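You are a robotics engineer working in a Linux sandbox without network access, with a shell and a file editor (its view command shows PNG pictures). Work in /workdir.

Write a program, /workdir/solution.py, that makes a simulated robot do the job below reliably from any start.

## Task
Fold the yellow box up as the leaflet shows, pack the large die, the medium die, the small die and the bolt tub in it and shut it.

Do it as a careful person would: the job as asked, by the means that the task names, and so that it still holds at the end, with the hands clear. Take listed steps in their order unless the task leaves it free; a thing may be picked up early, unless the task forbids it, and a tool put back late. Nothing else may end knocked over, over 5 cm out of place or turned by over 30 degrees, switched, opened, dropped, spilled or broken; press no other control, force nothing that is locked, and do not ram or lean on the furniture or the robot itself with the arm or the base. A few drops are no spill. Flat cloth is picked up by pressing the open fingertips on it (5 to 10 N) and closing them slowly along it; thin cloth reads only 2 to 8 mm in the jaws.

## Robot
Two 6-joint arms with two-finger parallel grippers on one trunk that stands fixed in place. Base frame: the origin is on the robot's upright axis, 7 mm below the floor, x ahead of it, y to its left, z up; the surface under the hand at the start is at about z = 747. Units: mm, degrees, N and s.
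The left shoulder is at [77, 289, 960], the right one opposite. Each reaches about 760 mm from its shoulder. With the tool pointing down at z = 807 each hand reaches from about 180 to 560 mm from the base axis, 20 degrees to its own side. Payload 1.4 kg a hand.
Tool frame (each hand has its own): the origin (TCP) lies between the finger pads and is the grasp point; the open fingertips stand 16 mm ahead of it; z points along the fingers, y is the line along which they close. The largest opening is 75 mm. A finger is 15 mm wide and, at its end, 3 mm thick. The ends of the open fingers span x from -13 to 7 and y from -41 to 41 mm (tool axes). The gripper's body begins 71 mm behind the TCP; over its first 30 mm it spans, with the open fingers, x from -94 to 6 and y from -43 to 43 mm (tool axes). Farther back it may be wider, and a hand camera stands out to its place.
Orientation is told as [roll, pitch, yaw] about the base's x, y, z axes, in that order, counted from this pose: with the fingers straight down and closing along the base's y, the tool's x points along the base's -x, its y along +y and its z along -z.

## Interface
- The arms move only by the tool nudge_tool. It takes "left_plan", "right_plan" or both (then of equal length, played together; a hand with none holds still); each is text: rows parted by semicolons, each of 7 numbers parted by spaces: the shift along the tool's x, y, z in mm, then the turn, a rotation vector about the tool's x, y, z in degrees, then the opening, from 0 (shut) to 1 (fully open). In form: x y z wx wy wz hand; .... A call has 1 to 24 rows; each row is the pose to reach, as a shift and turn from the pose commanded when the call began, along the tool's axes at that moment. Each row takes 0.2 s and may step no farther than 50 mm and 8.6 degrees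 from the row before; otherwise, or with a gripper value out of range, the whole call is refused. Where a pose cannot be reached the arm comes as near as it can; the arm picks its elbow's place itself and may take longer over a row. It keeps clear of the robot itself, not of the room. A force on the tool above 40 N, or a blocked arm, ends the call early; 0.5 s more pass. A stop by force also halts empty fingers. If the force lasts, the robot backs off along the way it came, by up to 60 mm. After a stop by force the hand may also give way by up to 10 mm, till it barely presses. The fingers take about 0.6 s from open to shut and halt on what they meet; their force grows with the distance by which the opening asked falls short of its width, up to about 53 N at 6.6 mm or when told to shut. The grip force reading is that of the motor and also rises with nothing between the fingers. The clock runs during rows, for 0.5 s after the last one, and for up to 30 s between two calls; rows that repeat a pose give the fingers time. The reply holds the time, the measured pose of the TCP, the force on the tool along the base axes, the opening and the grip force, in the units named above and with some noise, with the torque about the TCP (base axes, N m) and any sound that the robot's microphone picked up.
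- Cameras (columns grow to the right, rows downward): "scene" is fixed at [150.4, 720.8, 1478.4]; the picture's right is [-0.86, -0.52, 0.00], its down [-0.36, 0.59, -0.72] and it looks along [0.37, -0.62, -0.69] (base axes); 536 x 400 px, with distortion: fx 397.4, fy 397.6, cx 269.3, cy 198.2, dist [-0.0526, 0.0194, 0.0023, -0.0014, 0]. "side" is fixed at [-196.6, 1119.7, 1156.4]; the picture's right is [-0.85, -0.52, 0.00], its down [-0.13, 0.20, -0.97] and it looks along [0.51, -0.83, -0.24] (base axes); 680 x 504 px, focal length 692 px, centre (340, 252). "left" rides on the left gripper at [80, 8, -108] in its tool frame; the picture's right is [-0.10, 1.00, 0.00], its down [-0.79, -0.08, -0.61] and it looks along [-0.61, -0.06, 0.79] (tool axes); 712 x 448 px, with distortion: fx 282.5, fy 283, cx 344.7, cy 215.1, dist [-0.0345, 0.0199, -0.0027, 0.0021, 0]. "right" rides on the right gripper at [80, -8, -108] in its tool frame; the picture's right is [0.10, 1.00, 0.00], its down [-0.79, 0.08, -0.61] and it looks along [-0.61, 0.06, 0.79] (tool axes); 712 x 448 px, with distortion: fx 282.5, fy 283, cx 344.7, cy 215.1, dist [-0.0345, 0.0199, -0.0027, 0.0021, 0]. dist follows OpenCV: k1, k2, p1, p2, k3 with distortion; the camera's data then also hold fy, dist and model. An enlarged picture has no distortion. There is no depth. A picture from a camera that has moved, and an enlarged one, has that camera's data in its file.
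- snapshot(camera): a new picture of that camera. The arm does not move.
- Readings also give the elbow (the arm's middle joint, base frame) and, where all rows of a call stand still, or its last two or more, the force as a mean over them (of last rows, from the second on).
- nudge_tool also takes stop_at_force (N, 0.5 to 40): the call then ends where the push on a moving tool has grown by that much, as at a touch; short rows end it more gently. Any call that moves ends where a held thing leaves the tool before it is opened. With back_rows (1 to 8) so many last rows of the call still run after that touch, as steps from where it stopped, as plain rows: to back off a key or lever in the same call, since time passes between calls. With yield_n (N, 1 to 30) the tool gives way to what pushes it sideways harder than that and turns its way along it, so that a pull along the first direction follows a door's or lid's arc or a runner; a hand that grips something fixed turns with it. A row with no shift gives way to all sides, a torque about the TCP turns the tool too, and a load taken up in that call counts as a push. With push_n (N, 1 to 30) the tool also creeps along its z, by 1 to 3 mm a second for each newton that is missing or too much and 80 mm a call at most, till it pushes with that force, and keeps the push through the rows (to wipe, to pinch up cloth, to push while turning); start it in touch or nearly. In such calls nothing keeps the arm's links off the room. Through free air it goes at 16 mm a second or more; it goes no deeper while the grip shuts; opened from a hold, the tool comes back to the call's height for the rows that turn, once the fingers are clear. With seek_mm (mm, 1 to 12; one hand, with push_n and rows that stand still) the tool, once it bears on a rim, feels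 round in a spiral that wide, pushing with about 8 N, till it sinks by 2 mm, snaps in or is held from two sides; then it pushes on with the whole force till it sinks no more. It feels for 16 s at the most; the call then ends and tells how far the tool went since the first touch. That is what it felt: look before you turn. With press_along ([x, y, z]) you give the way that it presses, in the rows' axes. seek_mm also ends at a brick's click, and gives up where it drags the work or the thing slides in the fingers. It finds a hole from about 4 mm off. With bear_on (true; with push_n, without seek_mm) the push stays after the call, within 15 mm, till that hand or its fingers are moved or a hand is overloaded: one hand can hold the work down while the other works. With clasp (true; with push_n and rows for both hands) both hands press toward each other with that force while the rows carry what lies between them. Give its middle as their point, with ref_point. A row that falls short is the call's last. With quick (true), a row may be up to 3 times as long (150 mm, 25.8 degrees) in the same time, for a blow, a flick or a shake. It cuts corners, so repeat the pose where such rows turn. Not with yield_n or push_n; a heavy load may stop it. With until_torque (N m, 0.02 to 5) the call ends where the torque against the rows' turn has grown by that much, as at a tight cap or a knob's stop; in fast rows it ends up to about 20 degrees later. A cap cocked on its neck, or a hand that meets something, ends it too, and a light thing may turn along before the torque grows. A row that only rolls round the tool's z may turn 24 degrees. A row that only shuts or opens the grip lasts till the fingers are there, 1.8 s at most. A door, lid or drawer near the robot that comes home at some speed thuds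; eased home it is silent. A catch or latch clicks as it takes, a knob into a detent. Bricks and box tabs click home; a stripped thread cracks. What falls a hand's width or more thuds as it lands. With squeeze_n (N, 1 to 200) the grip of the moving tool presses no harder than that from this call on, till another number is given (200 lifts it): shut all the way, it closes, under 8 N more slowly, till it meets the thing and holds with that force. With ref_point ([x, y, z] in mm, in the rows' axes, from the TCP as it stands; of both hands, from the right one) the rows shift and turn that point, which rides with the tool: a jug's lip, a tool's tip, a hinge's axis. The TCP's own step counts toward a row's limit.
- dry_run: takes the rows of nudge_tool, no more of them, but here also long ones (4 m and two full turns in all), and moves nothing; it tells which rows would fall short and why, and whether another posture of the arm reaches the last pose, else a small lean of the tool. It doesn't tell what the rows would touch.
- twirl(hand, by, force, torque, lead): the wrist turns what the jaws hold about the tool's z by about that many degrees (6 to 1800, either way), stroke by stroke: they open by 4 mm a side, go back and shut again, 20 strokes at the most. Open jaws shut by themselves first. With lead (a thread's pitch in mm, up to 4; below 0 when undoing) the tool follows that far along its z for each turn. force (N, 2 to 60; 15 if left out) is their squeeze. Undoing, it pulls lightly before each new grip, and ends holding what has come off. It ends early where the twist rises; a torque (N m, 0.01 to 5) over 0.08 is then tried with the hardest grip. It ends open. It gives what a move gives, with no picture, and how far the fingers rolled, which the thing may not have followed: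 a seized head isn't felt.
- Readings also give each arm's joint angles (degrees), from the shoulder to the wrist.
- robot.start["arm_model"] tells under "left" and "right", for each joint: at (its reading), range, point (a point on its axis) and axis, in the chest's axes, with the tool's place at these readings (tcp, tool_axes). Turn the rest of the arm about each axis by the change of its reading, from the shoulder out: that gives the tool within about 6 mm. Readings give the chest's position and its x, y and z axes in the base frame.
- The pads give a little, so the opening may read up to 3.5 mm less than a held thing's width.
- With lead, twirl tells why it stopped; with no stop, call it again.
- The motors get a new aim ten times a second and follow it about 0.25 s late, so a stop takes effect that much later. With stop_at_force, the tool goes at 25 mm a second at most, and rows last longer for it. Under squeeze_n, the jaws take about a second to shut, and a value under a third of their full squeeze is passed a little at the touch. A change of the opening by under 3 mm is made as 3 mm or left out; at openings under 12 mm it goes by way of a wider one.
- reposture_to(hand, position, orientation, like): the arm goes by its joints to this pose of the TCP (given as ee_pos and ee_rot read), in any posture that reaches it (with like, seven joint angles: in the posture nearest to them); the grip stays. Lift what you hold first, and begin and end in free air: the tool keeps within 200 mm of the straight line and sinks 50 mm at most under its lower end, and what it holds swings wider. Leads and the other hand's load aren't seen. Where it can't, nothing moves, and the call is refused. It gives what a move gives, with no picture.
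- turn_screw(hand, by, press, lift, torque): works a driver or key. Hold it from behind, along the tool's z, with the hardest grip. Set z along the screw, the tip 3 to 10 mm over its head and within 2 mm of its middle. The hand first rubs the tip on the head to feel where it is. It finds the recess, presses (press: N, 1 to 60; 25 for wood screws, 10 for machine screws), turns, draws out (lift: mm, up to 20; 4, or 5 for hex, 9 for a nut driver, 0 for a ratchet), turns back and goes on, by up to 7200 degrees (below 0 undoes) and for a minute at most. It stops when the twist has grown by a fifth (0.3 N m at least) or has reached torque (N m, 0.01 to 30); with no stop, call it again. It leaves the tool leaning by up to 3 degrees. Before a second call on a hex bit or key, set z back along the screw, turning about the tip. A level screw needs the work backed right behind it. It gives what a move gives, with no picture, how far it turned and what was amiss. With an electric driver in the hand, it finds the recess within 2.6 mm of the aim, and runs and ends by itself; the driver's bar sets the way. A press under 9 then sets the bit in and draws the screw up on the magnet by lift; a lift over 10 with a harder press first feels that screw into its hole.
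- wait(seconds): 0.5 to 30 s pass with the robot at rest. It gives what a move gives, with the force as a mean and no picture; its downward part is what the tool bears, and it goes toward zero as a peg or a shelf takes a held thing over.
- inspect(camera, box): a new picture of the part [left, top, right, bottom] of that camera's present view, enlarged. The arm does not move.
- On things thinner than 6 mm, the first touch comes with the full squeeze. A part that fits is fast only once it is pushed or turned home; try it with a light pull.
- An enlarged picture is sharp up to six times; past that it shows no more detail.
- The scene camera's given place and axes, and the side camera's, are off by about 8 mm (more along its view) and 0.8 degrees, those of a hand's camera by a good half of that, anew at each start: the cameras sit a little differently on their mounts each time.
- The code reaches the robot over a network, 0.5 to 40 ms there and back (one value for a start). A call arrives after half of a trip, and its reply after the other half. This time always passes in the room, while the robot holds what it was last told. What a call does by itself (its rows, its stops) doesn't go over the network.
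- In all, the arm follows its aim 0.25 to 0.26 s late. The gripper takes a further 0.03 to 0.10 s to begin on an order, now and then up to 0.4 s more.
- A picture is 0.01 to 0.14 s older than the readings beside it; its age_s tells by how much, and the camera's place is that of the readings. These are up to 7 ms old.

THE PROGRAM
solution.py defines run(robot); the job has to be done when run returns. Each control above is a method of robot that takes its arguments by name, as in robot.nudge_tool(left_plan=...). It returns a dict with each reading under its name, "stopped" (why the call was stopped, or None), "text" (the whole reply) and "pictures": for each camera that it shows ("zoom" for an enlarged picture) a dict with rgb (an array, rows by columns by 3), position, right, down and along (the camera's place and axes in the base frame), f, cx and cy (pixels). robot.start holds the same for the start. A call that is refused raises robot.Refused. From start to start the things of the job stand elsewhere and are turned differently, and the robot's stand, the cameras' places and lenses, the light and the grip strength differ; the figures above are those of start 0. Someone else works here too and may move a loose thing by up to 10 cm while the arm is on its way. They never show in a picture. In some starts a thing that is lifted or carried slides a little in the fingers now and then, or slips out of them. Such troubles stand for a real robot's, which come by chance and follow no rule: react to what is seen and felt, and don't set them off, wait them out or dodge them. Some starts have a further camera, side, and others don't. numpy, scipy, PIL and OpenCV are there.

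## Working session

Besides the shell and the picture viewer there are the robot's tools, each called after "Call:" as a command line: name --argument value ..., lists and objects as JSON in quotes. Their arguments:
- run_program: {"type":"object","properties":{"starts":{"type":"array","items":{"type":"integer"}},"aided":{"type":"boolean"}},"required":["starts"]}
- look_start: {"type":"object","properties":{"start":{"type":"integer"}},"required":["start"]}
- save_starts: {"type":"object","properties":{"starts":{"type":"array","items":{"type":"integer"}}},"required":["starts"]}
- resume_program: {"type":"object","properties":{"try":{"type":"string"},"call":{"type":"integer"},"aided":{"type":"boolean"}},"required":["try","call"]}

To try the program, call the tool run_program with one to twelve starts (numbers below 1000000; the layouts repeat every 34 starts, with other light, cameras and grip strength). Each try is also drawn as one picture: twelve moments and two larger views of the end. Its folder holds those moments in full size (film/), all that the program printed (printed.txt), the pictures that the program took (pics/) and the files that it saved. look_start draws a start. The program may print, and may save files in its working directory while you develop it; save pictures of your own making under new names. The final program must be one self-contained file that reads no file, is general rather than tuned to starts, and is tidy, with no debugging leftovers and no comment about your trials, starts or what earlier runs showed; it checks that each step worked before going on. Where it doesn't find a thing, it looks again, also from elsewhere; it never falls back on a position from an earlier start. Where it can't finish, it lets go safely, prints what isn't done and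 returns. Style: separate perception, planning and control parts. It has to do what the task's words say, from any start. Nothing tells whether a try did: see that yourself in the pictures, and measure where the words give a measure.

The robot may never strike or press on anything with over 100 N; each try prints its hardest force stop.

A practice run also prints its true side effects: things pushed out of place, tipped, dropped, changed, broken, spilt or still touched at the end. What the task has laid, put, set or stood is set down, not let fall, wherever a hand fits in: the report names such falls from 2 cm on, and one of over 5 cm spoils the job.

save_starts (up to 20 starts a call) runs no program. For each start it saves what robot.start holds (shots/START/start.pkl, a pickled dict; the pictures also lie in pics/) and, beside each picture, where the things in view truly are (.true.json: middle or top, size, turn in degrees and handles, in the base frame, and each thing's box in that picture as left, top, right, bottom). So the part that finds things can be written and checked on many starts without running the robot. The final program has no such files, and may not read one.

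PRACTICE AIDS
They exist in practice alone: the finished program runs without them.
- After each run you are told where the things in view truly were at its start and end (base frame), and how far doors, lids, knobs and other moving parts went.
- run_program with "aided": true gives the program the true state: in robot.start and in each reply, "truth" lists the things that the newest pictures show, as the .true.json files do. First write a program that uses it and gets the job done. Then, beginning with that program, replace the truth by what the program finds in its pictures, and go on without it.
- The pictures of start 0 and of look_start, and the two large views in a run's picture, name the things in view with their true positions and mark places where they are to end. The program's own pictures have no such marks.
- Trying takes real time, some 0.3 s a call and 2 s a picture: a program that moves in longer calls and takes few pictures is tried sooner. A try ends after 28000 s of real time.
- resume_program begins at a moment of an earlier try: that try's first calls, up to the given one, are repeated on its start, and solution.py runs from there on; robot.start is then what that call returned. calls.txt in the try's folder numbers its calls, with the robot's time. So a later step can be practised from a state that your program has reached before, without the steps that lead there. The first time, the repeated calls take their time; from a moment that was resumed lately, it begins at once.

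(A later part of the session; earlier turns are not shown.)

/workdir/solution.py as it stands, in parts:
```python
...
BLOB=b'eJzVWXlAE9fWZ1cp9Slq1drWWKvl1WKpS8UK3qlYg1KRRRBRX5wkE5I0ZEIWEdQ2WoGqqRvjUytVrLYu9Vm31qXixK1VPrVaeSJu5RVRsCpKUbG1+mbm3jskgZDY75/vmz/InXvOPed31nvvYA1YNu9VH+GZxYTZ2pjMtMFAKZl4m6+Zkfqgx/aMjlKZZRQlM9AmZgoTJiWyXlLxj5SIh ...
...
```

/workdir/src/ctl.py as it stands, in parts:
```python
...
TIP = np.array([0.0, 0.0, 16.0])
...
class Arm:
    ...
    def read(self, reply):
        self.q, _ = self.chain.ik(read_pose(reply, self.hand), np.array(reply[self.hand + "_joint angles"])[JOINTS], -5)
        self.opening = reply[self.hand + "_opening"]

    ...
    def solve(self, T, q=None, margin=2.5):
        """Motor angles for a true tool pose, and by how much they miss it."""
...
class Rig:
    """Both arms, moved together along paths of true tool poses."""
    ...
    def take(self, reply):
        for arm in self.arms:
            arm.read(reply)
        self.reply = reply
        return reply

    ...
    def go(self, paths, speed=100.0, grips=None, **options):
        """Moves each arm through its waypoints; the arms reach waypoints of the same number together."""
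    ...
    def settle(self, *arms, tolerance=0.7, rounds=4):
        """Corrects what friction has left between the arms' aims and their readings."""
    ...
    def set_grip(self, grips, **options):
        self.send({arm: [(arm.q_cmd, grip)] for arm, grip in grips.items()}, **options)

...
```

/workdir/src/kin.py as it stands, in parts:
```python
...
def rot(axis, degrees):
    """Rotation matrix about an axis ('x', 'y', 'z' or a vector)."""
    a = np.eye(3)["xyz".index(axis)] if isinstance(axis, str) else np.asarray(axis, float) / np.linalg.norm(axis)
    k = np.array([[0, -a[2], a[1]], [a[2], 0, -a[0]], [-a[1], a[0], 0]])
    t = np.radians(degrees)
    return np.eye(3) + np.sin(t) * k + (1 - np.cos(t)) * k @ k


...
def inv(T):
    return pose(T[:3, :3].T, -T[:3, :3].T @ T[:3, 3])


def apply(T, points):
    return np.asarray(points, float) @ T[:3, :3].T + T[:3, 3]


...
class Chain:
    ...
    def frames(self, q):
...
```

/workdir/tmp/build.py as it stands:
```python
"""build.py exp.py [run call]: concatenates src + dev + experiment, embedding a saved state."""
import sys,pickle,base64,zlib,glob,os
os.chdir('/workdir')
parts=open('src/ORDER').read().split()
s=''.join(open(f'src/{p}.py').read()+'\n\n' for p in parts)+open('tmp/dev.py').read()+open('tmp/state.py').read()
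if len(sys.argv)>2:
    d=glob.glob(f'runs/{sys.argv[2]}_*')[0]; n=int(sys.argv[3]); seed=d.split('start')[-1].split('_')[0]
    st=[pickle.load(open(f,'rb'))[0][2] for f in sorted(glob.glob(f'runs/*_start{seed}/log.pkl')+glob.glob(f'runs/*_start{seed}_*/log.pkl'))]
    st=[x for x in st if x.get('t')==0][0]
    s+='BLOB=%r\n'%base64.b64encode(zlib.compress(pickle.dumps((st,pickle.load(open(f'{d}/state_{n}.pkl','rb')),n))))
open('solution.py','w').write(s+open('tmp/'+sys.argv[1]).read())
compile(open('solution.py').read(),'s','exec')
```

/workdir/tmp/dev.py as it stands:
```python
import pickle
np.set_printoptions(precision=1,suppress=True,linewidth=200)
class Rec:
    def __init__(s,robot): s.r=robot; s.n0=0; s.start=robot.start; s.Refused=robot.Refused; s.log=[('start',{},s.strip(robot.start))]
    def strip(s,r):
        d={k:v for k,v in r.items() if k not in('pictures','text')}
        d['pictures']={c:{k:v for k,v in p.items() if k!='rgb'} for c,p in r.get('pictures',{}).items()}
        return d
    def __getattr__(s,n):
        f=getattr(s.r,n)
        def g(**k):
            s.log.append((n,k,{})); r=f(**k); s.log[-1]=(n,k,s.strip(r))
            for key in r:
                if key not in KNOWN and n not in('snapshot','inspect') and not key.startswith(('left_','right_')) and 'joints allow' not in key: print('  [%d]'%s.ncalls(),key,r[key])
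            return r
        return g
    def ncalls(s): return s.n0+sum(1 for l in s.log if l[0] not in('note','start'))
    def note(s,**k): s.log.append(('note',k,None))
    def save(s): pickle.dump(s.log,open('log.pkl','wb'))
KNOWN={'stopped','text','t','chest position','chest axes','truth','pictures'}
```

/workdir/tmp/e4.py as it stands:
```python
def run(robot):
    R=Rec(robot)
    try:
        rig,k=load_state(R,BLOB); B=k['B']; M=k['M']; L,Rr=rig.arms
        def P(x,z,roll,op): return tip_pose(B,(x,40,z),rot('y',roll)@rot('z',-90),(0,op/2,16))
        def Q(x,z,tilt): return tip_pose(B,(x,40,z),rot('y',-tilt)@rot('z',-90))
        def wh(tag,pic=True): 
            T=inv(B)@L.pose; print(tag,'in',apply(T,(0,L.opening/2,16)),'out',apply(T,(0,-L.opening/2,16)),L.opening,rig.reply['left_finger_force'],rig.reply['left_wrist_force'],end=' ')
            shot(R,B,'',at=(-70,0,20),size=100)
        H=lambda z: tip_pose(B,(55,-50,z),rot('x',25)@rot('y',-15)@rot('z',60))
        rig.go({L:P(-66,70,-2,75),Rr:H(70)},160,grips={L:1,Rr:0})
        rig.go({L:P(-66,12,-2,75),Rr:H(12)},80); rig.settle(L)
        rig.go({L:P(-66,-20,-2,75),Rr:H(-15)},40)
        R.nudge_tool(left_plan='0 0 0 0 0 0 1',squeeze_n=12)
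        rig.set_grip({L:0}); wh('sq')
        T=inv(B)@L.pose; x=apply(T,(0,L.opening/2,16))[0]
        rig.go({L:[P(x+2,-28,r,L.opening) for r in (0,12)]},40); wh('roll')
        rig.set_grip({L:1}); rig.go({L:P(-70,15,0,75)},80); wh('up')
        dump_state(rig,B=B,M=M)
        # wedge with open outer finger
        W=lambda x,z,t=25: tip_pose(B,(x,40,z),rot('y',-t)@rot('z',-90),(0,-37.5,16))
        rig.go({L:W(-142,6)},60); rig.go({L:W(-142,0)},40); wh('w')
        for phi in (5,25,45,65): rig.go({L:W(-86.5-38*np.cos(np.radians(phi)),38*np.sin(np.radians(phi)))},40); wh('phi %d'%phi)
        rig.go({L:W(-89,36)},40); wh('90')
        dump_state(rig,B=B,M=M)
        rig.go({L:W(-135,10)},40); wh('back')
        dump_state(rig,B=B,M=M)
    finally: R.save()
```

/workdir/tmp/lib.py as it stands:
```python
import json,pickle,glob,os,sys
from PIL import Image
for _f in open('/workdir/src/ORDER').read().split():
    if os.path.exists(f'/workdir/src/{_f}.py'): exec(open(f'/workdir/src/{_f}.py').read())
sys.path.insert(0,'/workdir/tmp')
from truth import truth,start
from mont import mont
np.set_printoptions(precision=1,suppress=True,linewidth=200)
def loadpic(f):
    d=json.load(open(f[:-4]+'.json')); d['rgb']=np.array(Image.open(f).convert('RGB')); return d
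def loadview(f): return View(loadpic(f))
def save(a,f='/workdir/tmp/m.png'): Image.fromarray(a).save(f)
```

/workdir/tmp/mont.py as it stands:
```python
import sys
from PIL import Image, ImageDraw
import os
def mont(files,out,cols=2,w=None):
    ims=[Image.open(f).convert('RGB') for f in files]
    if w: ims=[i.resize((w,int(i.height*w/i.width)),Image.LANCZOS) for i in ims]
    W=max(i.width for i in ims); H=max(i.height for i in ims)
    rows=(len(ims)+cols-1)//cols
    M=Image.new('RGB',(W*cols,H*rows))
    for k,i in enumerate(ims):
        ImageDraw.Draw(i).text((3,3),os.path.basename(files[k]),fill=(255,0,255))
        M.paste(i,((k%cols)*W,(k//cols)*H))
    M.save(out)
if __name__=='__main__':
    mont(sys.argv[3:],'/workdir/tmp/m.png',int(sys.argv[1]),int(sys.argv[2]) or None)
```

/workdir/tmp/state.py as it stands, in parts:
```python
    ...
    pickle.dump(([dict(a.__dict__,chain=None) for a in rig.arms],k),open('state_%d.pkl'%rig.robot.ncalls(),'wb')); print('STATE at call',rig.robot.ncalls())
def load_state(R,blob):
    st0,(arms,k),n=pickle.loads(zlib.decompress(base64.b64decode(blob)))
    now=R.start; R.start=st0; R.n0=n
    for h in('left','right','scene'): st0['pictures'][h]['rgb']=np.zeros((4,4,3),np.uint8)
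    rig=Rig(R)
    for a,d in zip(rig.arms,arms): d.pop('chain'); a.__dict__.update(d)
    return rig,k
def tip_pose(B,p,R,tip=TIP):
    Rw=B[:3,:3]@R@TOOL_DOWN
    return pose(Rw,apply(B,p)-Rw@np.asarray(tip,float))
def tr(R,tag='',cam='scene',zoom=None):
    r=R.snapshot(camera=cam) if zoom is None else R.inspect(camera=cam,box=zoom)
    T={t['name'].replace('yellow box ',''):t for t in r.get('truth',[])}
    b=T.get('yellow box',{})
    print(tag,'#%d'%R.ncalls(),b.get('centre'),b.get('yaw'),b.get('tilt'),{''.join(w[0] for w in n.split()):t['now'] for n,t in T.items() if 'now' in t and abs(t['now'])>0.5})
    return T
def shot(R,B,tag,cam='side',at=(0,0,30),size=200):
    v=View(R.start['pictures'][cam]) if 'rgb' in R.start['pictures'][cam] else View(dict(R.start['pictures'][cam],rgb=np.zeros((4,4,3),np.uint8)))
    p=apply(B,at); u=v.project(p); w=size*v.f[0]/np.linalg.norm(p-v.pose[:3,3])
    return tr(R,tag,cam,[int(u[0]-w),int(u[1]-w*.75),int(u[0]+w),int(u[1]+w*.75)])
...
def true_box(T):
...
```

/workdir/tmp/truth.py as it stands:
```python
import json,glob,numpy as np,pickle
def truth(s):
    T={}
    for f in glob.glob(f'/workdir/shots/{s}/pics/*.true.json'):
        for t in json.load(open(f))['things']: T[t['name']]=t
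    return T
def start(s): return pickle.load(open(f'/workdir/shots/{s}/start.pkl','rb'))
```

```bash
cd /workdir; cat > src/shape.py <<'E'
def hand_balls(opening, hand):
    """The gripper as balls (x, y, z, radius) in the tool frame."""
    w = opening / 2
    fingers = [(x, s * (w + t), z, 7) for s in (-1, 1) for x, t, z in
               ((0, 2, 10), (-2, 3, -5), (-14, 3, -5), (-2, 6, -25), (-35, 6, -25), (-2, 10, -45), (-40, 10, -45), (-80, 10, -50))]
    body = [(x, y, -72, 13) for x in (-83, -58, -32, -6) for y in (-28, 0, 28)]
    motor = [(-43, 0, z, 28) for z in (-100, -125, -150, -175)]
    camera = [(80, 8 if hand == "left" else -8, -120, 17)] + [(x, 0, -125, 8) for x in (0, 25, 50)]
    return np.array(fingers + body + motor + camera, float)


def arm_balls(arm, q, opening):
    """The gripper, wrist and forearm as balls in the base frame, by the motor angles."""
    chain = arm.chain
    F = chain.frames(q)
    elbow, wrist, swivel = (apply(F[i], chain.points[i]) for i in (2, 3, 4))
    hand = hand_balls(opening, arm.hand)
    hand[:, :3] = apply(F[-1] @ chain.tool, hand[:, :3])
    links = [[*swivel, 47], [*(swivel + wrist) / 2, 44], [*wrist, 55]]
    links += [[*(wrist + (elbow - wrist) * s), 45] for s in np.linspace(0.15, 1, 7)]
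    return np.vstack([hand, links])


def clearance(a, b):
    return (np.linalg.norm(a[:, None, :3] - b[None, :, :3], axis=2) - a[:, None, 3] - b[None, :, 3]).min()
E
echo "kin cam blank percept shape ctl calib" > src/ORDER
cat >> tmp/lib.py <<'E'
exec(open('/workdir/tmp/state.py').read())
class Fake:
    def __init__(s,st): s.start=st
def offline(run,n):
    d=glob.glob(f'/workdir/runs/{run}_*')[0]; seed=int(d.split('start')[-1].split('_')[0])
    rig=Rig(Fake(start(seed%34))); arms,k=pickle.load(open(f'{d}/state_{n}.pkl','rb'))
    for a,dd in zip(rig.arms,arms): dd.pop('chain'); a.__dict__.update(dd)
    return rig,k
def clr(rig,TL,TR,ol=75,orr=0):
    ql,ml=rig.left.solve(TL); qr,mr=rig.right.solve(TR)
    return round(clearance(arm_balls(rig.left,ql,ol),arm_balls(rig.right,qr,orr))),round(ml),round(mr)
E
cd tmp; cat > a12.py <<'E'
from lib import *
rig,k=offline('022',31); B=k['B']
P=lambda x,z,roll,op,y=40,yaw=-90: tip_pose(B,(x,y,z),rot('y',roll)@rot('z',yaw),(0,op/2,16))
W=lambda x,z,t=25,y=40: tip_pose(B,(x,y,z),rot('y',-t)@rot('z',-90),(0,-37.5,16))
Q=lambda x,z,t,y=40: tip_pose(B,(x,y,z),rot('y',-t)@rot('z',-90))
for p in((55,-50),(70,-55),(70,-90)):
 for r,t,y in((25,-15,60),(35,-15,60),(35,0,90),(35,0,0),(40,-10,-30),(25,0,-30)):
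  H=tip_pose(B,(*p,3),rot('x',r)@rot('y',t)@rot('z',y))
  print(p,r,t,y,clr(rig,P(-66,0,0,75),H),clr(rig,P(-70,0,15,60),H),clr(rig,W(-89,36),H),clr(rig,Q(-55,25,30),H,0))
E
python3 a12.py
```

```text
(55, -50) 25 -15 60 (20, 0, 0) (-12, 0, 0) (22, 0, 0) (44, 0, 0)
(55, -50) 35 -15 60 (31, 0, 0) (15, 0, 0) (36, 0, 0) (53, 0, 0)
(55, -50) 35 0 90 (52, 0, 0) (3, 0, 0) (43, 0, 0) (72, 0, 0)
(55, -50) 35 0 0 (70, 0, 0) (59, 0, 0) (72, 0, 0) (70, 0, 0)
(55, -50) 40 -10 -30 (34, 0, 0) (30, 0, 0) (36, 0, 0) (33, 0, 0)
(55, -50) 25 0 -30 (15, 0, 0) (-7, 0, 0) (15, 0, 0) (34, 0, 0)
(70, -55) 25 -15 60 (31, 0, 0) (-2, 0, 0) (36, 0, 0) (58, 0, 0)
(70, -55) 35 -15 60 (42, 0, 0) (26, 0, 0) (50, 0, 0) (67, 0, 0)
(70, -55) 35 0 90 (65, 0, 0) (15, 0, 0) (56, 0, 0) (86, 0, 0)
(70, -55) 35 0 0 (80, 0, 0) (64, 0, 0) (80, 0, 0) (82, 0, 0)
(70, -55) 40 -10 -30 (43, 0, 0) (32, 0, 0) (44, 0, 0) (45, 0, 0)
(70, -55) 25 0 -30 (29, 0, 0) (-1, 0, 0) (26, 0, 0) (48, 0, 0)
(70, -90) 25 -15 60 (52, 0, 0) (28, 0, 0) (57, 0, 0) (76, 0, 0)
(70, -90) 35 -15 60 (68, 0, 0) (35, 0, 0) (74, 0, 0) (89, 0, 0)
(70, -90) 35 0 90 (70, 0, 0) (24, 0, 0) (61, 0, 0) (89, 0, 0)
(70, -90) 35 0 0 (107, 0, 0) (89, 0, 0) (113, 0, 0) (113, 0, 0)
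(70, -90) 40 -10 -30 (70, 0, 0) (62, 0, 0) (77, 0, 0) (76, 0, 0)
(70, -90) 25 0 -30 (51, 0, 0) (30, 0, 0) (58, 0, 0) (70, 0, 0)
```

```bash
cd /workdir; sed -i "s/rot('x',25)@rot('y',-15)@rot('z',60)/rot('x',35)/" tmp/e4.py; python3 tmp/build.py e4.py 022 31
```

```text
(no output)
```

Call:
resume_program --try "022_start10" --call 31 --aided true

```text
start 10: the program ran to its end; ended at 73 s after 30 calls; force stops 0; side effects: die box is still touched; picture: runs/026_start10/film.png
truly, at the start (base frame, mm): yellow box middle [433.0, 79.0, 733.0], turned 8.0 degrees; large die middle [606.0, -165.0, 748.0], turned -45.0 degrees; yellow box inside top [433.0, 81.0, 734.0], turned 8.0 degrees; medium die middle [403.0, -212.0, 746.0], turned 47.0 degrees; small die middle [490.0, -215.0, 745.0], turned 85.0 degrees; bolt tub middle [366.0, -135.0, 747.0], turned 47.0 degrees; yellow box left side middle [324.0, 64.0, 733.0], turned to 0.0 degrees (shut 90.0, open 0.0); yellow box left front ear middle [337.0, -32.0, 733.0], turned to -0.0 degrees (shut 90.0, open 0.0); yellow box left back ear middle [311.0, 159.0, 733.0], turned to 0.0 degrees (shut 90.0, open 0.0); yellow box front wall middle [446.0, -15.0, 733.0], turned to -0.0 degrees (shut 90.0, open 0.0); yellow box wall top middle [450.0, -43.0, 733.0], turned to -0.0 degrees (shut 90.0, open 0.0); yellow box back wall middle [420.0, 174.0, 733.0], turned to -0.0 degrees (shut 90.0, open 0.0); yellow box inner wall middle [454.0, -69.0, 733.0], turned to 0.0 degrees (shut 90.0, open 0.0); yellow box left lid wing middle [309.0, 253.0, 733.0], turned to 0.0 degrees (shut 90.0, open 0.0); yellow box lid middle [408.0, 264.0, 733.0], turned to -0.0 degrees (shut 90.0, open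 0.0); yellow box right side middle [543.0, 94.0, 733.0], turned to 0.0 degrees (shut 90.0, open 0.0)
truly, at the end (base frame, mm): yellow box middle [434.0, 80.0, 733.0], turned 7.0 degrees; large die middle [606.0, -165.0, 748.0], turned -45.0 degrees; yellow box inside top [434.0, 82.0, 734.0], turned 7.0 degrees; medium die middle [403.0, -212.0, 746.0], turned 47.0 degrees; small die middle [490.0, -215.0, 745.0], turned 85.0 degrees; bolt tub middle [366.0, -135.0, 747.0], turned 47.0 degrees; yellow box left side middle [324.0, 66.0, 734.0], turned to 4.3 degrees (shut 90.0, open 0.0); yellow box left back ear middle [312.0, 161.0, 734.0], turned to 0.0 degrees (shut 90.0, open 0.0); yellow box front wall middle [446.0, -15.0, 733.0], turned to 0.0 degrees (shut 90.0, open 0.0); yellow box right front ear middle [556.0, -2.0, 733.0], turned to 0.0 degrees (shut 90.0, open 0.0); yellow box right side middle [544.0, 95.0, 733.0], turned to 0.1 degrees (shut 90.0, open 0.0); yellow box wall top middle [450.0, -42.0, 733.0], turned to -0.0 degrees (shut 90.0, open 0.0); yellow box inner wall middle [453.0, -68.0, 733.0], turned to -0.0 degrees (shut 90.0, open 0.0); yellow box back wall middle [422.0, 175.0, 733.0], turned to -0.0 degrees (shut 90.0, open 0.0); yellow box left front ear middle [337.0, -30.0, 734.0], turned to 0.0 degrees (shut 90.0, open 0.0); yellow box left lid wing middle [310.0, 255.0, 733.0], turned to 0.0 degrees (shut 90.0, open 0.0)
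truly, parts that move: yellow box left side turns from 90 (shut) to 0 (open) degrees: 0 at the start, 0 to 19.8 on the way, 4.3 at the end; yellow box left front ear turns from 90 (shut) to 0 (open) degrees: -0 at the start, -0 to -0 on the way, 0 at the end; yellow box left back ear turns from 90 (shut) to 0 (open) degrees: 0 at the start, 0 to 0 on the way, 0 at the end; yellow box front wall turns from 90 (shut) to 0 (open) degrees: -0 at the start, -0 to -0 on the way, 0 at the end; yellow box wall top turns from 90 (shut) to 0 (open) degrees: -0 at the start, -0 to -0 on the way, -0 at the end; yellow box back wall turns from 90 (shut) to 0 (open) degrees: -0 at the start, -0 to -0 on the way, -0 at the end; yellow box inner wall turns from 90 (shut) to 0 (open) degrees: 0 at the start, 0 to 0 on the way, -0 at the end; yellow box left lid wing turns from 90 (shut) to 0 (open) degrees: 0 at the start, 0 to 0 on the way, 0 at the end
sq in [-70.9  38.9   2.2] out [-136.3   39.9   -0.7] 65.5 9.0 [-4.1, 0.9, 21.3]  #41 [433.0, 80.0, 733.0] 8.0 0 {}
roll in [-69.   40.6   2.6] out [-132.1   41.1   15.8] 64.4 11.4 [-5.6, 1.4, 17.3]  #43 [433.0, 80.0, 733.0] 8.0 0 {'ls': 19.8}
up in [-73.9  43.2  11.3] out [-148.9   42.9   12.5] 75.1 0.1 [3.5, -3.1, -2.0]  #46 [433.0, 80.0, 733.0] 8.0 0 {'ls': 3.1}
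STATE at call 46
w in [-74.6  41.5  35. ] out [-142.    40.8    2.7] 74.7 0.1 [-1.5, 1.5, 6.7]  #49 [433.0, 80.0, 733.0] 8.0 0 {'ls': 3.1}
phi 5 in [-69.1  40.8  31.2] out [-138.6   42.4    2.7] 75.1 0.0 [-6.4, 0.8, 5.5]  #51 [433.0, 80.0, 733.0] 8.0 0 {'ls': 3.1}
phi 25 in [-62.7  41.9  39.5] out [-132.1   43.5   10.9] 75.1 0.0 [-1.3, -0.1, -3.8]  #53 [434.0, 80.0, 733.0] 7.0 0 {'ls': 5.8}
phi 45 in [-50.1  37.   54.2] out [-119.    37.9   24.3] 75.1 0.1 [-1.2, -0.7, -2.4]  #55 [434.0, 80.0, 733.0] 7.0 0 {'ls': 5.8}
phi 65 in [-38.5  37.9  63. ] out [-107.2   38.6   32.7] 75.1 0.0 [-0.6, -0.6, -3.5]  #57 [434.0, 80.0, 733.0] 7.0 0 {'ls': 5.8}
90 in [-23.5  40.2  65.6] out [-92.1  41.2  35. ] 75.1 0.1 [-3.5, 2.2, 1.3]  #59 [434.0, 80.0, 733.0] 7.0 0 {'ls': 5.8}
STATE at call 59
back in [-66.4  42.   40.5] out [-134.4   41.5    8.6] 75.1 0.1 [1.2, -0.8, 2.7]  #61 [434.0, 80.0, 733.0] 7.0 0 {'ls': 4.3}
STATE at call 61
```

```bash
cd /workdir; python3 - <<'E'
import re
s=open('tmp/state.py').read()
s=s.replace("def load_state(R,blob):","""import copy
STATES={}; KEEP={}
_send=Rig.send
def _send2(self,*a,**k):
    r=_send(self,*a,**k)
    if hasattr(self.robot,'ncalls'): STATES[self.robot.ncalls()]=copy.deepcopy(([dict(a.__dict__,chain=None) for a in self.arms],dict(KEEP)))
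    return r
Rig.send=_send2
def load_state(R,blob):""").replace("    return rig,k\n","    KEEP.update(k)\n    return rig,k\n")
open('tmp/state.py','w').write(s)
s=open('tmp/dev.py').read()
s=s.replace("def save(s): pickle.dump(s.log,open('log.pkl','wb'))","def save(s): pickle.dump(s.log,open('log.pkl','wb')); pickle.dump(STATES,open('states.pkl','wb'))")
open('tmp/dev.py','w').write(s)
s=open('tmp/build.py').read()
s=s.replace("    s+='BLOB","""    if os.path.exists(f'{d}/state_{n}.pkl'): S=pickle.load(open(f'{d}/state_{n}.pkl','rb'))
    else:
        A=pickle.load(open(f'{d}/states.pkl','rb')); S=A[max(k for k in A if k<=n)]
    s+='BLOB""").replace("pickle.load(open(f'{d}/state_{n}.pkl','rb')),n))","S,n))")
open('tmp/build.py','w').write(s)
E
cat > tmp/e4.py <<'E'
def run(robot):
    R=Rec(robot)
    try:
        rig,k=load_state(R,BLOB); B=k['B']; M=k['M']; L,Rr=rig.arms
        def P(x,z,roll,op): return tip_pose(B,(x,40,z),rot('y',roll)@rot('z',-90),(0,op/2,16))
        def wh(tag,pic=True): 
            T=inv(B)@L.pose; print(tag,'t',rig.reply['t'],'in',apply(T,(0,L.opening/2,16)),'out',apply(T,(0,-L.opening/2,16)),L.opening,rig.reply['left_finger_force'],end=' ')
            shot(R,B,'',at=(-70,0,20),size=100)
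        for n,(roll,hold) in enumerate(((12,10),(20,10),(20,0),(20,10))):
            rig.go({L:P(-66,12,-2,75)},80); rig.settle(L)
            rig.go({L:P(-66,-20,-2,75)},40)
            rig.set_grip({L:0}); wh('sq')
            T=inv(B)@L.pose; x=apply(T,(0,L.opening/2,16))[0]
            rig.go({L:[P(x+2,-28,r,L.opening) for r in (0,roll)]},40); wh('roll')
            if hold: rig.take(R.wait(seconds=hold)); wh('held')
            rig.set_grip({L:1}); rig.go({L:P(-70,15,0,75)},80); wh('up')
    finally: R.save()
E
python3 tmp/build.py e4.py 026 46
```

```text
(no output)
```

Call:
resume_program --try "026_start10" --call 46 --aided true

```text
start 10: the program ran to its end; ended at 161 s after 56 calls; force stops 0; side effects: die box is still touched; picture: runs/027_start10/film.png
truly, at the start (base frame, mm): yellow box middle [433.0, 79.0, 733.0], turned 8.0 degrees; large die middle [606.0, -165.0, 748.0], turned -45.0 degrees; yellow box inside top [433.0, 81.0, 734.0], turned 8.0 degrees; medium die middle [403.0, -212.0, 746.0], turned 47.0 degrees; small die middle [490.0, -215.0, 745.0], turned 85.0 degrees; bolt tub middle [366.0, -135.0, 747.0], turned 47.0 degrees; yellow box left side middle [324.0, 64.0, 733.0], turned to 0.0 degrees (shut 90.0, open 0.0); yellow box left front ear middle [337.0, -32.0, 733.0], turned to -0.0 degrees (shut 90.0, open 0.0); yellow box left back ear middle [311.0, 159.0, 733.0], turned to 0.0 degrees (shut 90.0, open 0.0); yellow box front wall middle [446.0, -15.0, 733.0], turned to -0.0 degrees (shut 90.0, open 0.0); yellow box wall top middle [450.0, -43.0, 733.0], turned to -0.0 degrees (shut 90.0, open 0.0); yellow box back wall middle [420.0, 174.0, 733.0], turned to -0.0 degrees (shut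 90.0, open 0.0); yellow box inner wall middle [454.0, -69.0, 733.0], turned to 0.0 degrees (shut 90.0, open 0.0); yellow box left lid wing middle [309.0, 253.0, 733.0], turned to 0.0 degrees (shut 90.0, open 0.0); yellow box lid middle [408.0, 264.0, 733.0], turned to -0.0 degrees (shut 90.0, open 0.0); yellow box right side middle [543.0, 94.0, 733.0], turned to 0.0 degrees (shut 90.0, open 0.0)
truly, at the end (base frame, mm): yellow box middle [436.0, 82.0, 733.0], turned 8.0 degrees; large die middle [606.0, -165.0, 748.0], turned -45.0 degrees; yellow box inside top [436.0, 83.0, 734.0], turned 8.0 degrees; medium die middle [403.0, -212.0, 746.0], turned 47.0 degrees; small die middle [490.0, -215.0, 745.0], turned 85.0 degrees; bolt tub middle [366.0, -135.0, 747.0], turned 47.0 degrees; yellow box left side middle [328.0, 67.0, 741.0], turned to 21.1 degrees (shut 90.0, open 0.0); yellow box left back ear middle [316.0, 161.0, 741.0], turned to 0.0 degrees (shut 90.0, open 0.0); yellow box front wall middle [449.0, -13.0, 733.0], turned to 0.0 degrees (shut 90.0, open 0.0); yellow box right front ear middle [559.0, 0.0, 733.0], turned to 0.0 degrees (shut 90.0, open 0.0); yellow box right side middle [546.0, 97.0, 733.0], turned to 0.0 degrees (shut 90.0, open 0.0); yellow box wall top middle [453.0, -40.0, 733.0], turned to -0.0 degrees (shut 90.0, open 0.0); yellow box inner wall middle [457.0, -67.0, 733.0], turned to -0.0 degrees (shut 90.0, open 0.0); yellow box back wall middle [423.0, 177.0, 733.0], turned to 0.0 degrees (shut 90.0, open 0.0); yellow box left front ear middle [342.0, -30.0, 741.0], turned to 0.0 degrees (shut 90.0, open 0.0); yellow box left lid wing middle [311.0, 255.0, 733.0], turned to 0.0 degrees (shut 90.0, open 0.0)
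truly, parts that move: yellow box left side turns from 90 (shut) to 0 (open) degrees: 0 at the start, 0 to 42.6 on the way, 21.1 at the end; yellow box left front ear turns from 90 (shut) to 0 (open) degrees: -0 at the start, -0 to -0 on the way, 0 at the end; yellow box left back ear turns from 90 (shut) to 0 (open) degrees: 0 at the start, 0 to 0 on the way, 0 at the end; yellow box front wall turns from 90 (shut) to 0 (open) degrees: -0 at the start, -0 to -0 on the way, 0 at the end; yellow box wall top turns from 90 (shut) to 0 (open) degrees: -0 at the start, -0 to -0 on the way, -0 at the end; yellow box back wall turns from 90 (shut) to 0 (open) degrees: -0 at the start, -0 to -0 on the way, 0 at the end; yellow box inner wall turns from 90 (shut) to 0 (open) degrees: 0 at the start, 0 to 0 on the way, -0 at the end; yellow box left lid wing turns from 90 (shut) to 0 (open) degrees: 0 at the start, 0 to 0 on the way, 0 at the end
sq t 73.5 in [-69.4  40.    2.4] out [-135.3   40.6   -0.5] 65.9 9.8  #54 [433.0, 80.0, 733.0] 8.0 0 {'ls': 3.0}
roll t 76.1 in [-69.7  40.3   2.6] out [-132.    40.4   15.6] 63.6 8.2  #56 [433.0, 80.0, 733.0] 8.0 0 {'ls': 20.5}
held t 86.7 in [-69.7  40.3   2.5] out [-131.9   40.5   15.7] 63.6 7.4  #58 [433.0, 80.0, 733.0] 8.0 0 {'ls': 20.6}
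up t 89.0 in [-73.8  44.   10.4] out [-148.5   43.5   11.7] 74.7 0.0  #61 [433.0, 80.0, 733.0] 8.0 0 {'ls': 6.9}
sq t 99.9 in [-70.8  40.7   2.1] out [-135.1   39.5   -0.7] 64.4 11.4  #69 [433.0, 80.0, 733.0] 8.0 0 {'ls': 6.8}
roll t 102.5 in [-76.2  40.8   2.9] out [-128.1   40.    22.5] 55.5 3.3  #71 [434.0, 80.0, 733.0] 8.0 0 {'ls': 35.9}
held t 113.1 in [-87.7  40.6   3.5] out [-128.3   40.    20.5] 44.0 9.4  #73 [435.0, 81.0, 733.0] 8.0 0 {'ls': 26.8}
up t 117.2 in [-74.3  44.3  11.8] out [-149.4   43.9   13.3] 75.1 0.0  #76 [435.0, 81.0, 733.0] 8.0 0 {'ls': 13.7}
sq t 126.6 in [-73.6  39.3   2.4] out [-133.2   38.7   -0.4] 59.6 8.2  #82 [435.0, 81.0, 733.0] 8.0 0 {'ls': 13.7}
roll t 129.3 in [-80.   40.6   3. ] out [-126.    40.1   20.6] 49.2 3.1  #84 [436.0, 81.0, 733.0] 8.0 0 {'ls': 40.4}
up t 133.2 in [-75.   44.9  12.1] out [-150.1   44.4   13.4] 75.1 0.2  #87 [436.0, 81.0, 733.0] 8.0 0 {'ls': 16.8}
sq t 144.3 in [-74.9  41.2   2.4] out [-131.    40.6   -0.4] 56.2 9.5  #95 [436.0, 81.0, 733.0] 8.0 0 {'ls': 16.8}
roll t 147.0 in [-84.9  41.7   3.3] out [-124.8   41.1   19. ] 42.9 2.7  #97 [436.0, 82.0, 733.0] 8.0 0 {'ls': 42.4}
held t 157.6 in [-85.2  41.6   3.4] out [-124.6   41.    19.2] 42.5 14.4  #99 [436.0, 82.0, 733.0] 8.0 0 {'ls': 42.6}
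up t 161.2 in [-75.   44.2  12. ] out [-149.7   43.9   13.3] 74.7 0.1  #102 [436.0, 82.0, 733.0] 8.0 0 {'ls': 21.1}
```

```bash
cd /workdir; cat > tmp/e4.py <<'E'
def run(robot):
    R=Rec(robot)
    try:
        rig,k=load_state(R,BLOB); B=k['B']; M=k['M']; L,Rr=rig.arms
        B=M@true_box(tr(R)); KEEP['B']=B
        def Q(phi,r,t): return tip_pose(B,(-86.5-r*np.cos(np.radians(phi))-4*np.sin(np.radians(phi)),30,1.5+r*np.sin(np.radians(phi))-4*np.cos(np.radians(phi))),rot('y',-t)@rot('z',-90))
        def wh(tag,pic=True): 
            T=inv(B)@L.pose; print(tag,'t',rig.reply['t'],apply(T,TIP),rig.reply['left_wrist_force'],end=' ')
            shot(R,B,'',at=(-70,0,20),size=100)
        rig.go({L:Q(50,90,0)},80)
        rig.go({L:Q(30,75,35)},80,grips={L:0})
        rig.go({L:Q(12,60,35)},60); wh('pre')
        rig.go({L:Q(15,40,35)},40); wh('in')
        rig.go({L:[Q(p,36,35) for p in (25,35,50,65)]},40); wh('65')
        for top in (90,110,130,150):
            rig.go({L:[Q(p,36,35) for p in np.arange(65,top+1,5)]},40); wh(top)
            rig.take(R.wait(seconds=10)); wh('held')
            rig.go({L:[Q(p,36,35) for p in np.arange(top,30,-10)]},60); wh('back')
            rig.take(R.wait(seconds=10)); wh('later')
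    finally: R.save()
E
python3 tmp/build.py e4.py 027 102
```

```text
(no output)
```

Call:
resume_program --try "027_start10" --call 102 --aided true

```text
start 10: the program ran to its end; ended at 276 s after 41 calls; force stops 0; side effects: die box is still touched; picture: runs/028_start10/film.png
truly, at the start (base frame, mm): yellow box middle [433.0, 79.0, 733.0], turned 8.0 degrees; large die middle [606.0, -165.0, 748.0], turned -45.0 degrees; yellow box inside top [433.0, 81.0, 734.0], turned 8.0 degrees; medium die middle [403.0, -212.0, 746.0], turned 47.0 degrees; small die middle [490.0, -215.0, 745.0], turned 85.0 degrees; bolt tub middle [366.0, -135.0, 747.0], turned 47.0 degrees; yellow box left side middle [324.0, 64.0, 733.0], turned to 0.0 degrees (shut 90.0, open 0.0); yellow box left front ear middle [337.0, -32.0, 733.0], turned to -0.0 degrees (shut 90.0, open 0.0); yellow box left back ear middle [311.0, 159.0, 733.0], turned to 0.0 degrees (shut 90.0, open 0.0); yellow box front wall middle [446.0, -15.0, 733.0], turned to -0.0 degrees (shut 90.0, open 0.0); yellow box wall top middle [450.0, -43.0, 733.0], turned to -0.0 degrees (shut 90.0, open 0.0); yellow box back wall middle [420.0, 174.0, 733.0], turned to -0.0 degrees (shut 90.0, open 0.0); yellow box inner wall middle [454.0, -69.0, 733.0], turned to 0.0 degrees (shut 90.0, open 0.0); yellow box left lid wing middle [309.0, 253.0, 733.0], turned to 0.0 degrees (shut 90.0, open 0.0); yellow box lid middle [408.0, 264.0, 733.0], turned to -0.0 degrees (shut 90.0, open 0.0); yellow box right side middle [543.0, 94.0, 733.0], turned to 0.0 degrees (shut 90.0, open 0.0)
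truly, at the end (base frame, mm): yellow box middle [466.0, 91.0, 733.0], turned 2.0 degrees; large die middle [606.0, -165.0, 748.0], turned -45.0 degrees; yellow box inside top [466.0, 93.0, 734.0], turned 2.0 degrees; medium die middle [403.0, -212.0, 746.0], turned 47.0 degrees; small die middle [490.0, -215.0, 745.0], turned 85.0 degrees; bolt tub middle [366.0, -135.0, 747.0], turned 47.0 degrees; yellow box left side middle [358.0, 88.0, 742.0], turned to 21.9 degrees (shut 90.0, open 0.0); yellow box front wall middle [469.0, -4.0, 733.0], turned to 0.2 degrees (shut 90.0, open 0.0); yellow box wall top middle [470.0, -32.0, 733.0], turned to -0.0 degrees (shut 90.0, open 0.0); yellow box right front ear middle [580.0, -3.0, 733.0], turned to 0.0 degrees (shut 90.0, open 0.0); yellow box right side middle [577.0, 95.0, 733.0], turned to 1.2 degrees (shut 90.0, open 0.0); yellow box left back ear middle [355.0, 184.0, 742.0], turned to 0.0 degrees (shut 90.0, open 0.0); yellow box inner wall middle [471.0, -59.0, 733.0], turned to -0.0 degrees (shut 90.0, open 0.0); yellow box left front ear middle [361.0, -9.0, 742.0], turned to -0.0 degrees (shut 90.0, open 0.0); yellow box back wall middle [464.0, 187.0, 733.0], turned to -0.0 degrees (shut 90.0, open 0.0); yellow box right back ear middle [574.0, 190.0, 733.0], turned to 0.0 degrees (shut 90.0, open 0.0)
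truly, parts that move: yellow box left side turns from 90 (shut) to 0 (open) degrees: 0 at the start, 0 to 42.6 on the way, 21.9 at the end; yellow box left front ear turns from 90 (shut) to 0 (open) degrees: -0 at the start, -0 to -0 on the way, -0 at the end; yellow box left back ear turns from 90 (shut) to 0 (open) degrees: 0 at the start, 0 to 0 on the way, 0 at the end; yellow box front wall turns from 90 (shut) to 0 (open) degrees: -0 at the start, -0 to 0.2 on the way, 0.2 at the end; yellow box wall top turns from 90 (shut) to 0 (open) degrees: -0 at the start, -0 to -0 on the way, -0 at the end; yellow box back wall turns from 90 (shut) to 0 (open) degrees: -0 at the start, -0 to 0.5 on the way, -0 at the end; yellow box inner wall turns from 90 (shut) to 0 (open) degrees: 0 at the start, 0 to 0 on the way, -0 at the end; yellow box left lid wing turns from 90 (shut) to 0 (open) degrees: 0 at the start, 0 to 0 on the way, 0 at the end
 #103 [436.0, 82.0, 733.0] 8.0 0 {'ls': 21.1}
pre t 166.4 [-149.5   34.    10.9] [-2.5, -1.2, 4.9]  #107 [436.0, 82.0, 733.0] 8.0 0 {'ls': 21.1}
in t 167.6 [-129.6   28.9    6.1] [-2.5, 2.5, 2.6]  #109 [437.0, 82.0, 733.0] 8.0 0 {'ls': 21.2}
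65 t 169.4 [-117.2   38.    22.6] [-3.9, 0.6, -4.7]  #111 [440.0, 86.0, 735.0] 5.0 2 {'ls': 34.0, 'rs': 1.6}
90 t 171.2 [-107.5   46.2   25.7] [-4.7, 1.3, -2.1]  #113 [446.0, 89.0, 735.0] 3.0 1 {'ls': 39.5, 'rs': 1.4}
held t 181.8 [-107.4   46.1   25.8] [-5.4, 1.0, -2.7]  #115 [446.0, 89.0, 735.0] 3.0 1 {'ls': 39.5, 'rs': 1.4}
back t 183.6 [-120.2   39.2   17.7] [0.5, 0.2, 3.0]  #117 [446.0, 89.0, 733.0] 4.0 0 {'ls': 26.5, 'rs': 1.4}
later t 194.2 [-120.2   39.    17.7] [-0.2, 0.4, 2.6]  #119 [446.0, 89.0, 733.0] 4.0 0 {'ls': 26.5, 'rs': 1.4}
110 t 197.0 [-94.6  45.4  25.5] [-6.0, 4.0, 1.3]  #121 [463.0, 92.0, 733.0] 1.0 0 {'ls': 36.4, 'rs': 1.3}
held t 207.6 [-92.3  43.1  26. ] [-5.5, 4.0, 0.7]  #123 [466.0, 91.0, 733.0] 2.0 0 {'ls': 35.9, 'rs': 1.3}
back t 209.8 [-117.5   33.5   19. ] [1.4, -0.7, 2.8]  #125 [467.0, 91.0, 733.0] 2.0 0 {'ls': 21.9, 'rs': 1.3}
later t 220.4 [-117.5   33.6   18.2] [1.0, -0.3, 2.1]  #127 [467.0, 91.0, 733.0] 2.0 0 {'ls': 21.9, 'rs': 1.2}
130 t 224.0 [-66.9  29.4  30.7] [-2.4, 3.3, 1.9]  #129 [467.0, 91.0, 733.0] 2.0 0 {'ls': 21.9, 'rs': 1.2}
held t 234.6 [-66.7  29.   30.7] [-3.1, 2.6, 1.8]  #131 [467.0, 91.0, 733.0] 2.0 0 {'ls': 21.9, 'rs': 1.2}
back t 237.2 [-118.    32.7   19.9] [1.1, -0.5, 2.4]  #133 [466.0, 91.0, 733.0] 2.0 0 {'ls': 21.9, 'rs': 1.2}
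later t 247.8 [-117.1   32.1   20.2] [1.4, 0.5, 2.3]  #135 [466.0, 91.0, 733.0] 2.0 0 {'ls': 21.9, 'rs': 1.2}
150 t 252.2 [-57.8  28.6  21.7] [-3.6, 2.4, 2.0]  #137 [466.0, 91.0, 733.0] 2.0 0 {'ls': 21.9, 'rs': 1.2}
held t 262.8 [-57.4  28.3  21.8] [-3.3, 1.3, 2.6]  #139 [466.0, 91.0, 733.0] 2.0 0 {'ls': 21.9, 'rs': 1.2}
back t 265.8 [-117.4   33.5   20.1] [1.1, -0.4, 2.3]  #141 [466.0, 91.0, 733.0] 2.0 0 {'ls': 21.9, 'rs': 1.2}
later t 276.4 [-117.    32.8   20.2] [0.3, 0.0, 2.0]  #143 [466.0, 91.0, 733.0] 2.0 0 {'ls': 21.9, 'rs': 1.2}
```

```bash
cd /workdir; cat > tmp/e4.py <<'E'
def run(robot):
    R=Rec(robot)
    try:
        rig,k=load_state(R,BLOB); B=k['B']; M=k['M']; L,Rr=rig.arms
        B=M@true_box(tr(R)); KEEP['B']=B
        H=lambda z: tip_pose(B,(25,-50,z),rot('x',38))
        rig.go({Rr:H(15)},60); rig.go({Rr:H(-28)},60)
        t=35;s=12
        def Q(phi,push=0):
            c,sn=np.cos(np.radians(phi)),np.sin(np.radians(phi))
            r=(48 if phi<90-t else 48-s)-push
            return tip_pose(B,(-86.5-r*c-1.5*sn,30,1.5+r*sn-1.5*c),rot('y',-t)@rot('z',-90),(0,-37.5,16-(s if phi<90-t else 0)))
        def wh(tag,pic=True): 
            T=inv(B)@L.pose; print(tag,'t',rig.reply['t'],apply(T,(0,-37.5,16)),rig.reply['left_wrist_force'],end=' ')
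            shot(R,B,'',at=(-70,0,20),size=100)
        rig.go({L:Q(30,-25)},60)
        rig.go({L:Q(17,-10)},60); wh('pre')
        rig.go({L:Q(20,4)},40); wh('in')
        rig.go({L:[Q(p,4) for p in (25,35,45,54,65)]},40); wh('65')
        for top in (90,110,130,150):
            rig.go({L:[Q(p,4) for p in np.arange(65,top+1,5)]},40); wh(top)
            rig.take(R.wait(seconds=10)); wh('held')
            rig.go({L:[Q(p,2) for p in np.arange(top,30,-10)]},60); wh('back')
            rig.go({L:[Q(p,2) for p in (45,54,65)]},60)
    finally: R.save()
E
python3 tmp/build.py e4.py 027 102
```

```text
(no output)
```

Call:
resume_program --try "027_start10" --call 102 --aided true

```text
start 10: the program ran to its end; ended at 239 s after 38 calls; force stops 0; side effects: die box is still touched; picture: runs/029_start10/film.png
truly, at the start (base frame, mm): yellow box middle [433.0, 79.0, 733.0], turned 8.0 degrees; large die middle [606.0, -165.0, 748.0], turned -45.0 degrees; yellow box inside top [433.0, 81.0, 734.0], turned 8.0 degrees; medium die middle [403.0, -212.0, 746.0], turned 47.0 degrees; small die middle [490.0, -215.0, 745.0], turned 85.0 degrees; bolt tub middle [366.0, -135.0, 747.0], turned 47.0 degrees; yellow box left side middle [324.0, 64.0, 733.0], turned to 0.0 degrees (shut 90.0, open 0.0); yellow box left front ear middle [337.0, -32.0, 733.0], turned to -0.0 degrees (shut 90.0, open 0.0); yellow box left back ear middle [311.0, 159.0, 733.0], turned to 0.0 degrees (shut 90.0, open 0.0); yellow box front wall middle [446.0, -15.0, 733.0], turned to -0.0 degrees (shut 90.0, open 0.0); yellow box wall top middle [450.0, -43.0, 733.0], turned to -0.0 degrees (shut 90.0, open 0.0); yellow box back wall middle [420.0, 174.0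, 733.0], turned to -0.0 degrees (shut 90.0, open 0.0); yellow box inner wall middle [454.0, -69.0, 733.0], turned to 0.0 degrees (shut 90.0, open 0.0); yellow box left lid wing middle [309.0, 253.0, 733.0], turned to 0.0 degrees (shut 90.0, open 0.0); yellow box lid middle [408.0, 264.0, 733.0], turned to -0.0 degrees (shut 90.0, open 0.0); yellow box right side middle [543.0, 94.0, 733.0], turned to 0.0 degrees (shut 90.0, open 0.0)
truly, at the end (base frame, mm): yellow box middle [454.0, 96.0, 733.0], turned -1.0 degrees; large die middle [606.0, -165.0, 748.0], turned -45.0 degrees; yellow box inside top [454.0, 97.0, 734.0], turned -1.0 degrees; medium die middle [403.0, -212.0, 746.0], turned 47.0 degrees; small die middle [490.0, -215.0, 745.0], turned 85.0 degrees; bolt tub middle [366.0, -135.0, 747.0], turned 47.0 degrees; yellow box front wall middle [452.0, 0.0, 733.0], turned to 0.2 degrees (shut 90.0, open 0.0); yellow box left side middle [345.0, 98.0, 741.0], turned to 18.9 degrees (shut 90.0, open 0.0); yellow box wall top middle [452.0, -27.0, 733.0], turned to -0.0 degrees (shut 90.0, open 0.0); yellow box right front ear middle [563.0, -4.0, 733.0], turned to 0.1 degrees (shut 90.0, open 0.0); yellow box right side middle [565.0, 94.0, 733.0], turned to 0.7 degrees (shut 90.0, open 0.0); yellow box inner wall middle [451.0, -54.0, 733.0], turned to -0.0 degrees (shut 90.0, open 0.0); yellow box left back ear middle [347.0, 193.0, 740.0], turned to 0.0 degrees (shut 90.0, open 0.0); yellow box left front ear middle [343.0, 0.0, 740.0], turned to -0.0 degrees (shut 90.0, open 0.0); yellow box back wall middle [456.0, 191.0, 733.0], turned to -0.0 degrees (shut 90.0, open 0.0); yellow box right back ear middle [566.0, 189.0, 733.0], turned to 0.0 degrees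 (shut 90.0, open 0.0)
truly, parts that move: yellow box left side turns from 90 (shut) to 0 (open) degrees: 0 at the start, 0 to 39.6 on the way, 18.9 at the end; yellow box left front ear turns from 90 (shut) to 0 (open) degrees: -0 at the start, -0 to -0 on the way, -0 at the end; yellow box left back ear turns from 90 (shut) to 0 (open) degrees: 0 at the start, 0 to 0 on the way, 0 at the end; yellow box front wall turns from 90 (shut) to 0 (open) degrees: -0 at the start, -0 to 0.2 on the way, 0.2 at the end; yellow box wall top turns from 90 (shut) to 0 (open) degrees: -0 at the start, -0 to -0 on the way, -0 at the end; yellow box back wall turns from 90 (shut) to 0 (open) degrees: -0 at the start, -0 to 0.1 on the way, -0 at the end; yellow box inner wall turns from 90 (shut) to 0 (open) degrees: 0 at the start, 0 to 0 on the way, -0 at the end; yellow box left lid wing turns from 90 (shut) to 0 (open) degrees: 0 at the start, 0 to 0 on the way, 0 at the end
 #103 [436.0, 82.0, 733.0] 8.0 0 {'ls': 21.1}
pre t 167.6 [-137.9   34.8    4.5] [-2.1, 0.4, 2.7]  #108 [434.0, 82.0, 733.0] 7.0 0 {'ls': 21.1}
in t 168.6 [-123.5   30.     3.8] [-3.5, 2.4, 3.0]  #110 [434.0, 82.0, 733.0] 7.0 0 {'ls': 21.4}
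65 t 170.2 [-114.    42.1   21.3] [-2.1, 0.7, -5.5]  #112 [438.0, 88.0, 734.0] 4.0 1 {'ls': 35.4, 'rs': 0.6}
90 t 172.0 [-106.5   49.1   22.9] [-6.1, 3.6, 0.1]  #114 [442.0, 91.0, 734.0] 2.0 1 {'ls': 39.6, 'rs': 0.7}
held t 182.6 [-105.8   48.7   23.3] [-5.2, 4.1, 0.0]  #116 [443.0, 91.0, 734.0] 2.0 1 {'ls': 39.6, 'rs': 0.7}
back t 184.4 [-120.    38.3   16.5] [0.0, 0.4, 2.4]  #118 [443.0, 91.0, 733.0] 2.0 0 {'ls': 24.3, 'rs': 0.8}
110 t 188.1 [-97.9  46.   21.9] [-6.6, 4.2, 1.5]  #121 [453.0, 95.0, 733.0] -1.0 0 {'ls': 37.9, 'rs': 0.8}
held t 198.7 [-97.4  45.8  21.9] [-6.2, 4.0, 1.4]  #123 [453.0, 95.0, 733.0] -1.0 0 {'ls': 37.9, 'rs': 0.8}
back t 200.9 [-117.6   32.1   18.8] [1.0, 0.0, 2.6]  #125 [454.0, 96.0, 733.0] -1.0 0 {'ls': 22.6, 'rs': 0.7}
130 t 205.5 [-67.5  29.8  26.1] [-3.5, 2.1, 1.7]  #128 [454.0, 96.0, 733.0] -1.0 0 {'ls': 22.6, 'rs': 0.7}
held t 216.1 [-67.4  29.5  26.2] [-2.7, 2.1, 1.9]  #130 [454.0, 96.0, 733.0] -1.0 0 {'ls': 22.6, 'rs': 0.7}
back t 218.7 [-117.2   33.2   17.3] [0.3, -0.1, 3.2]  #132 [454.0, 96.0, 733.0] -1.0 0 {'ls': 21.7, 'rs': 0.7}
150 t 224.1 [-59.8  29.5  18.4] [-3.4, 1.9, 2.4]  #135 [454.0, 96.0, 733.0] -1.0 0 {'ls': 21.7, 'rs': 0.7}
held t 234.7 [-59.5  29.2  18.5] [-3.7, 2.0, 1.7]  #137 [454.0, 96.0, 733.0] -1.0 0 {'ls': 21.7, 'rs': 0.7}
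back t 237.7 [-116.8   33.5   17.3] [0.6, 0.9, 1.6]  #139 [454.0, 96.0, 733.0] -1.0 0 {'ls': 18.9, 'rs': 0.7}
```

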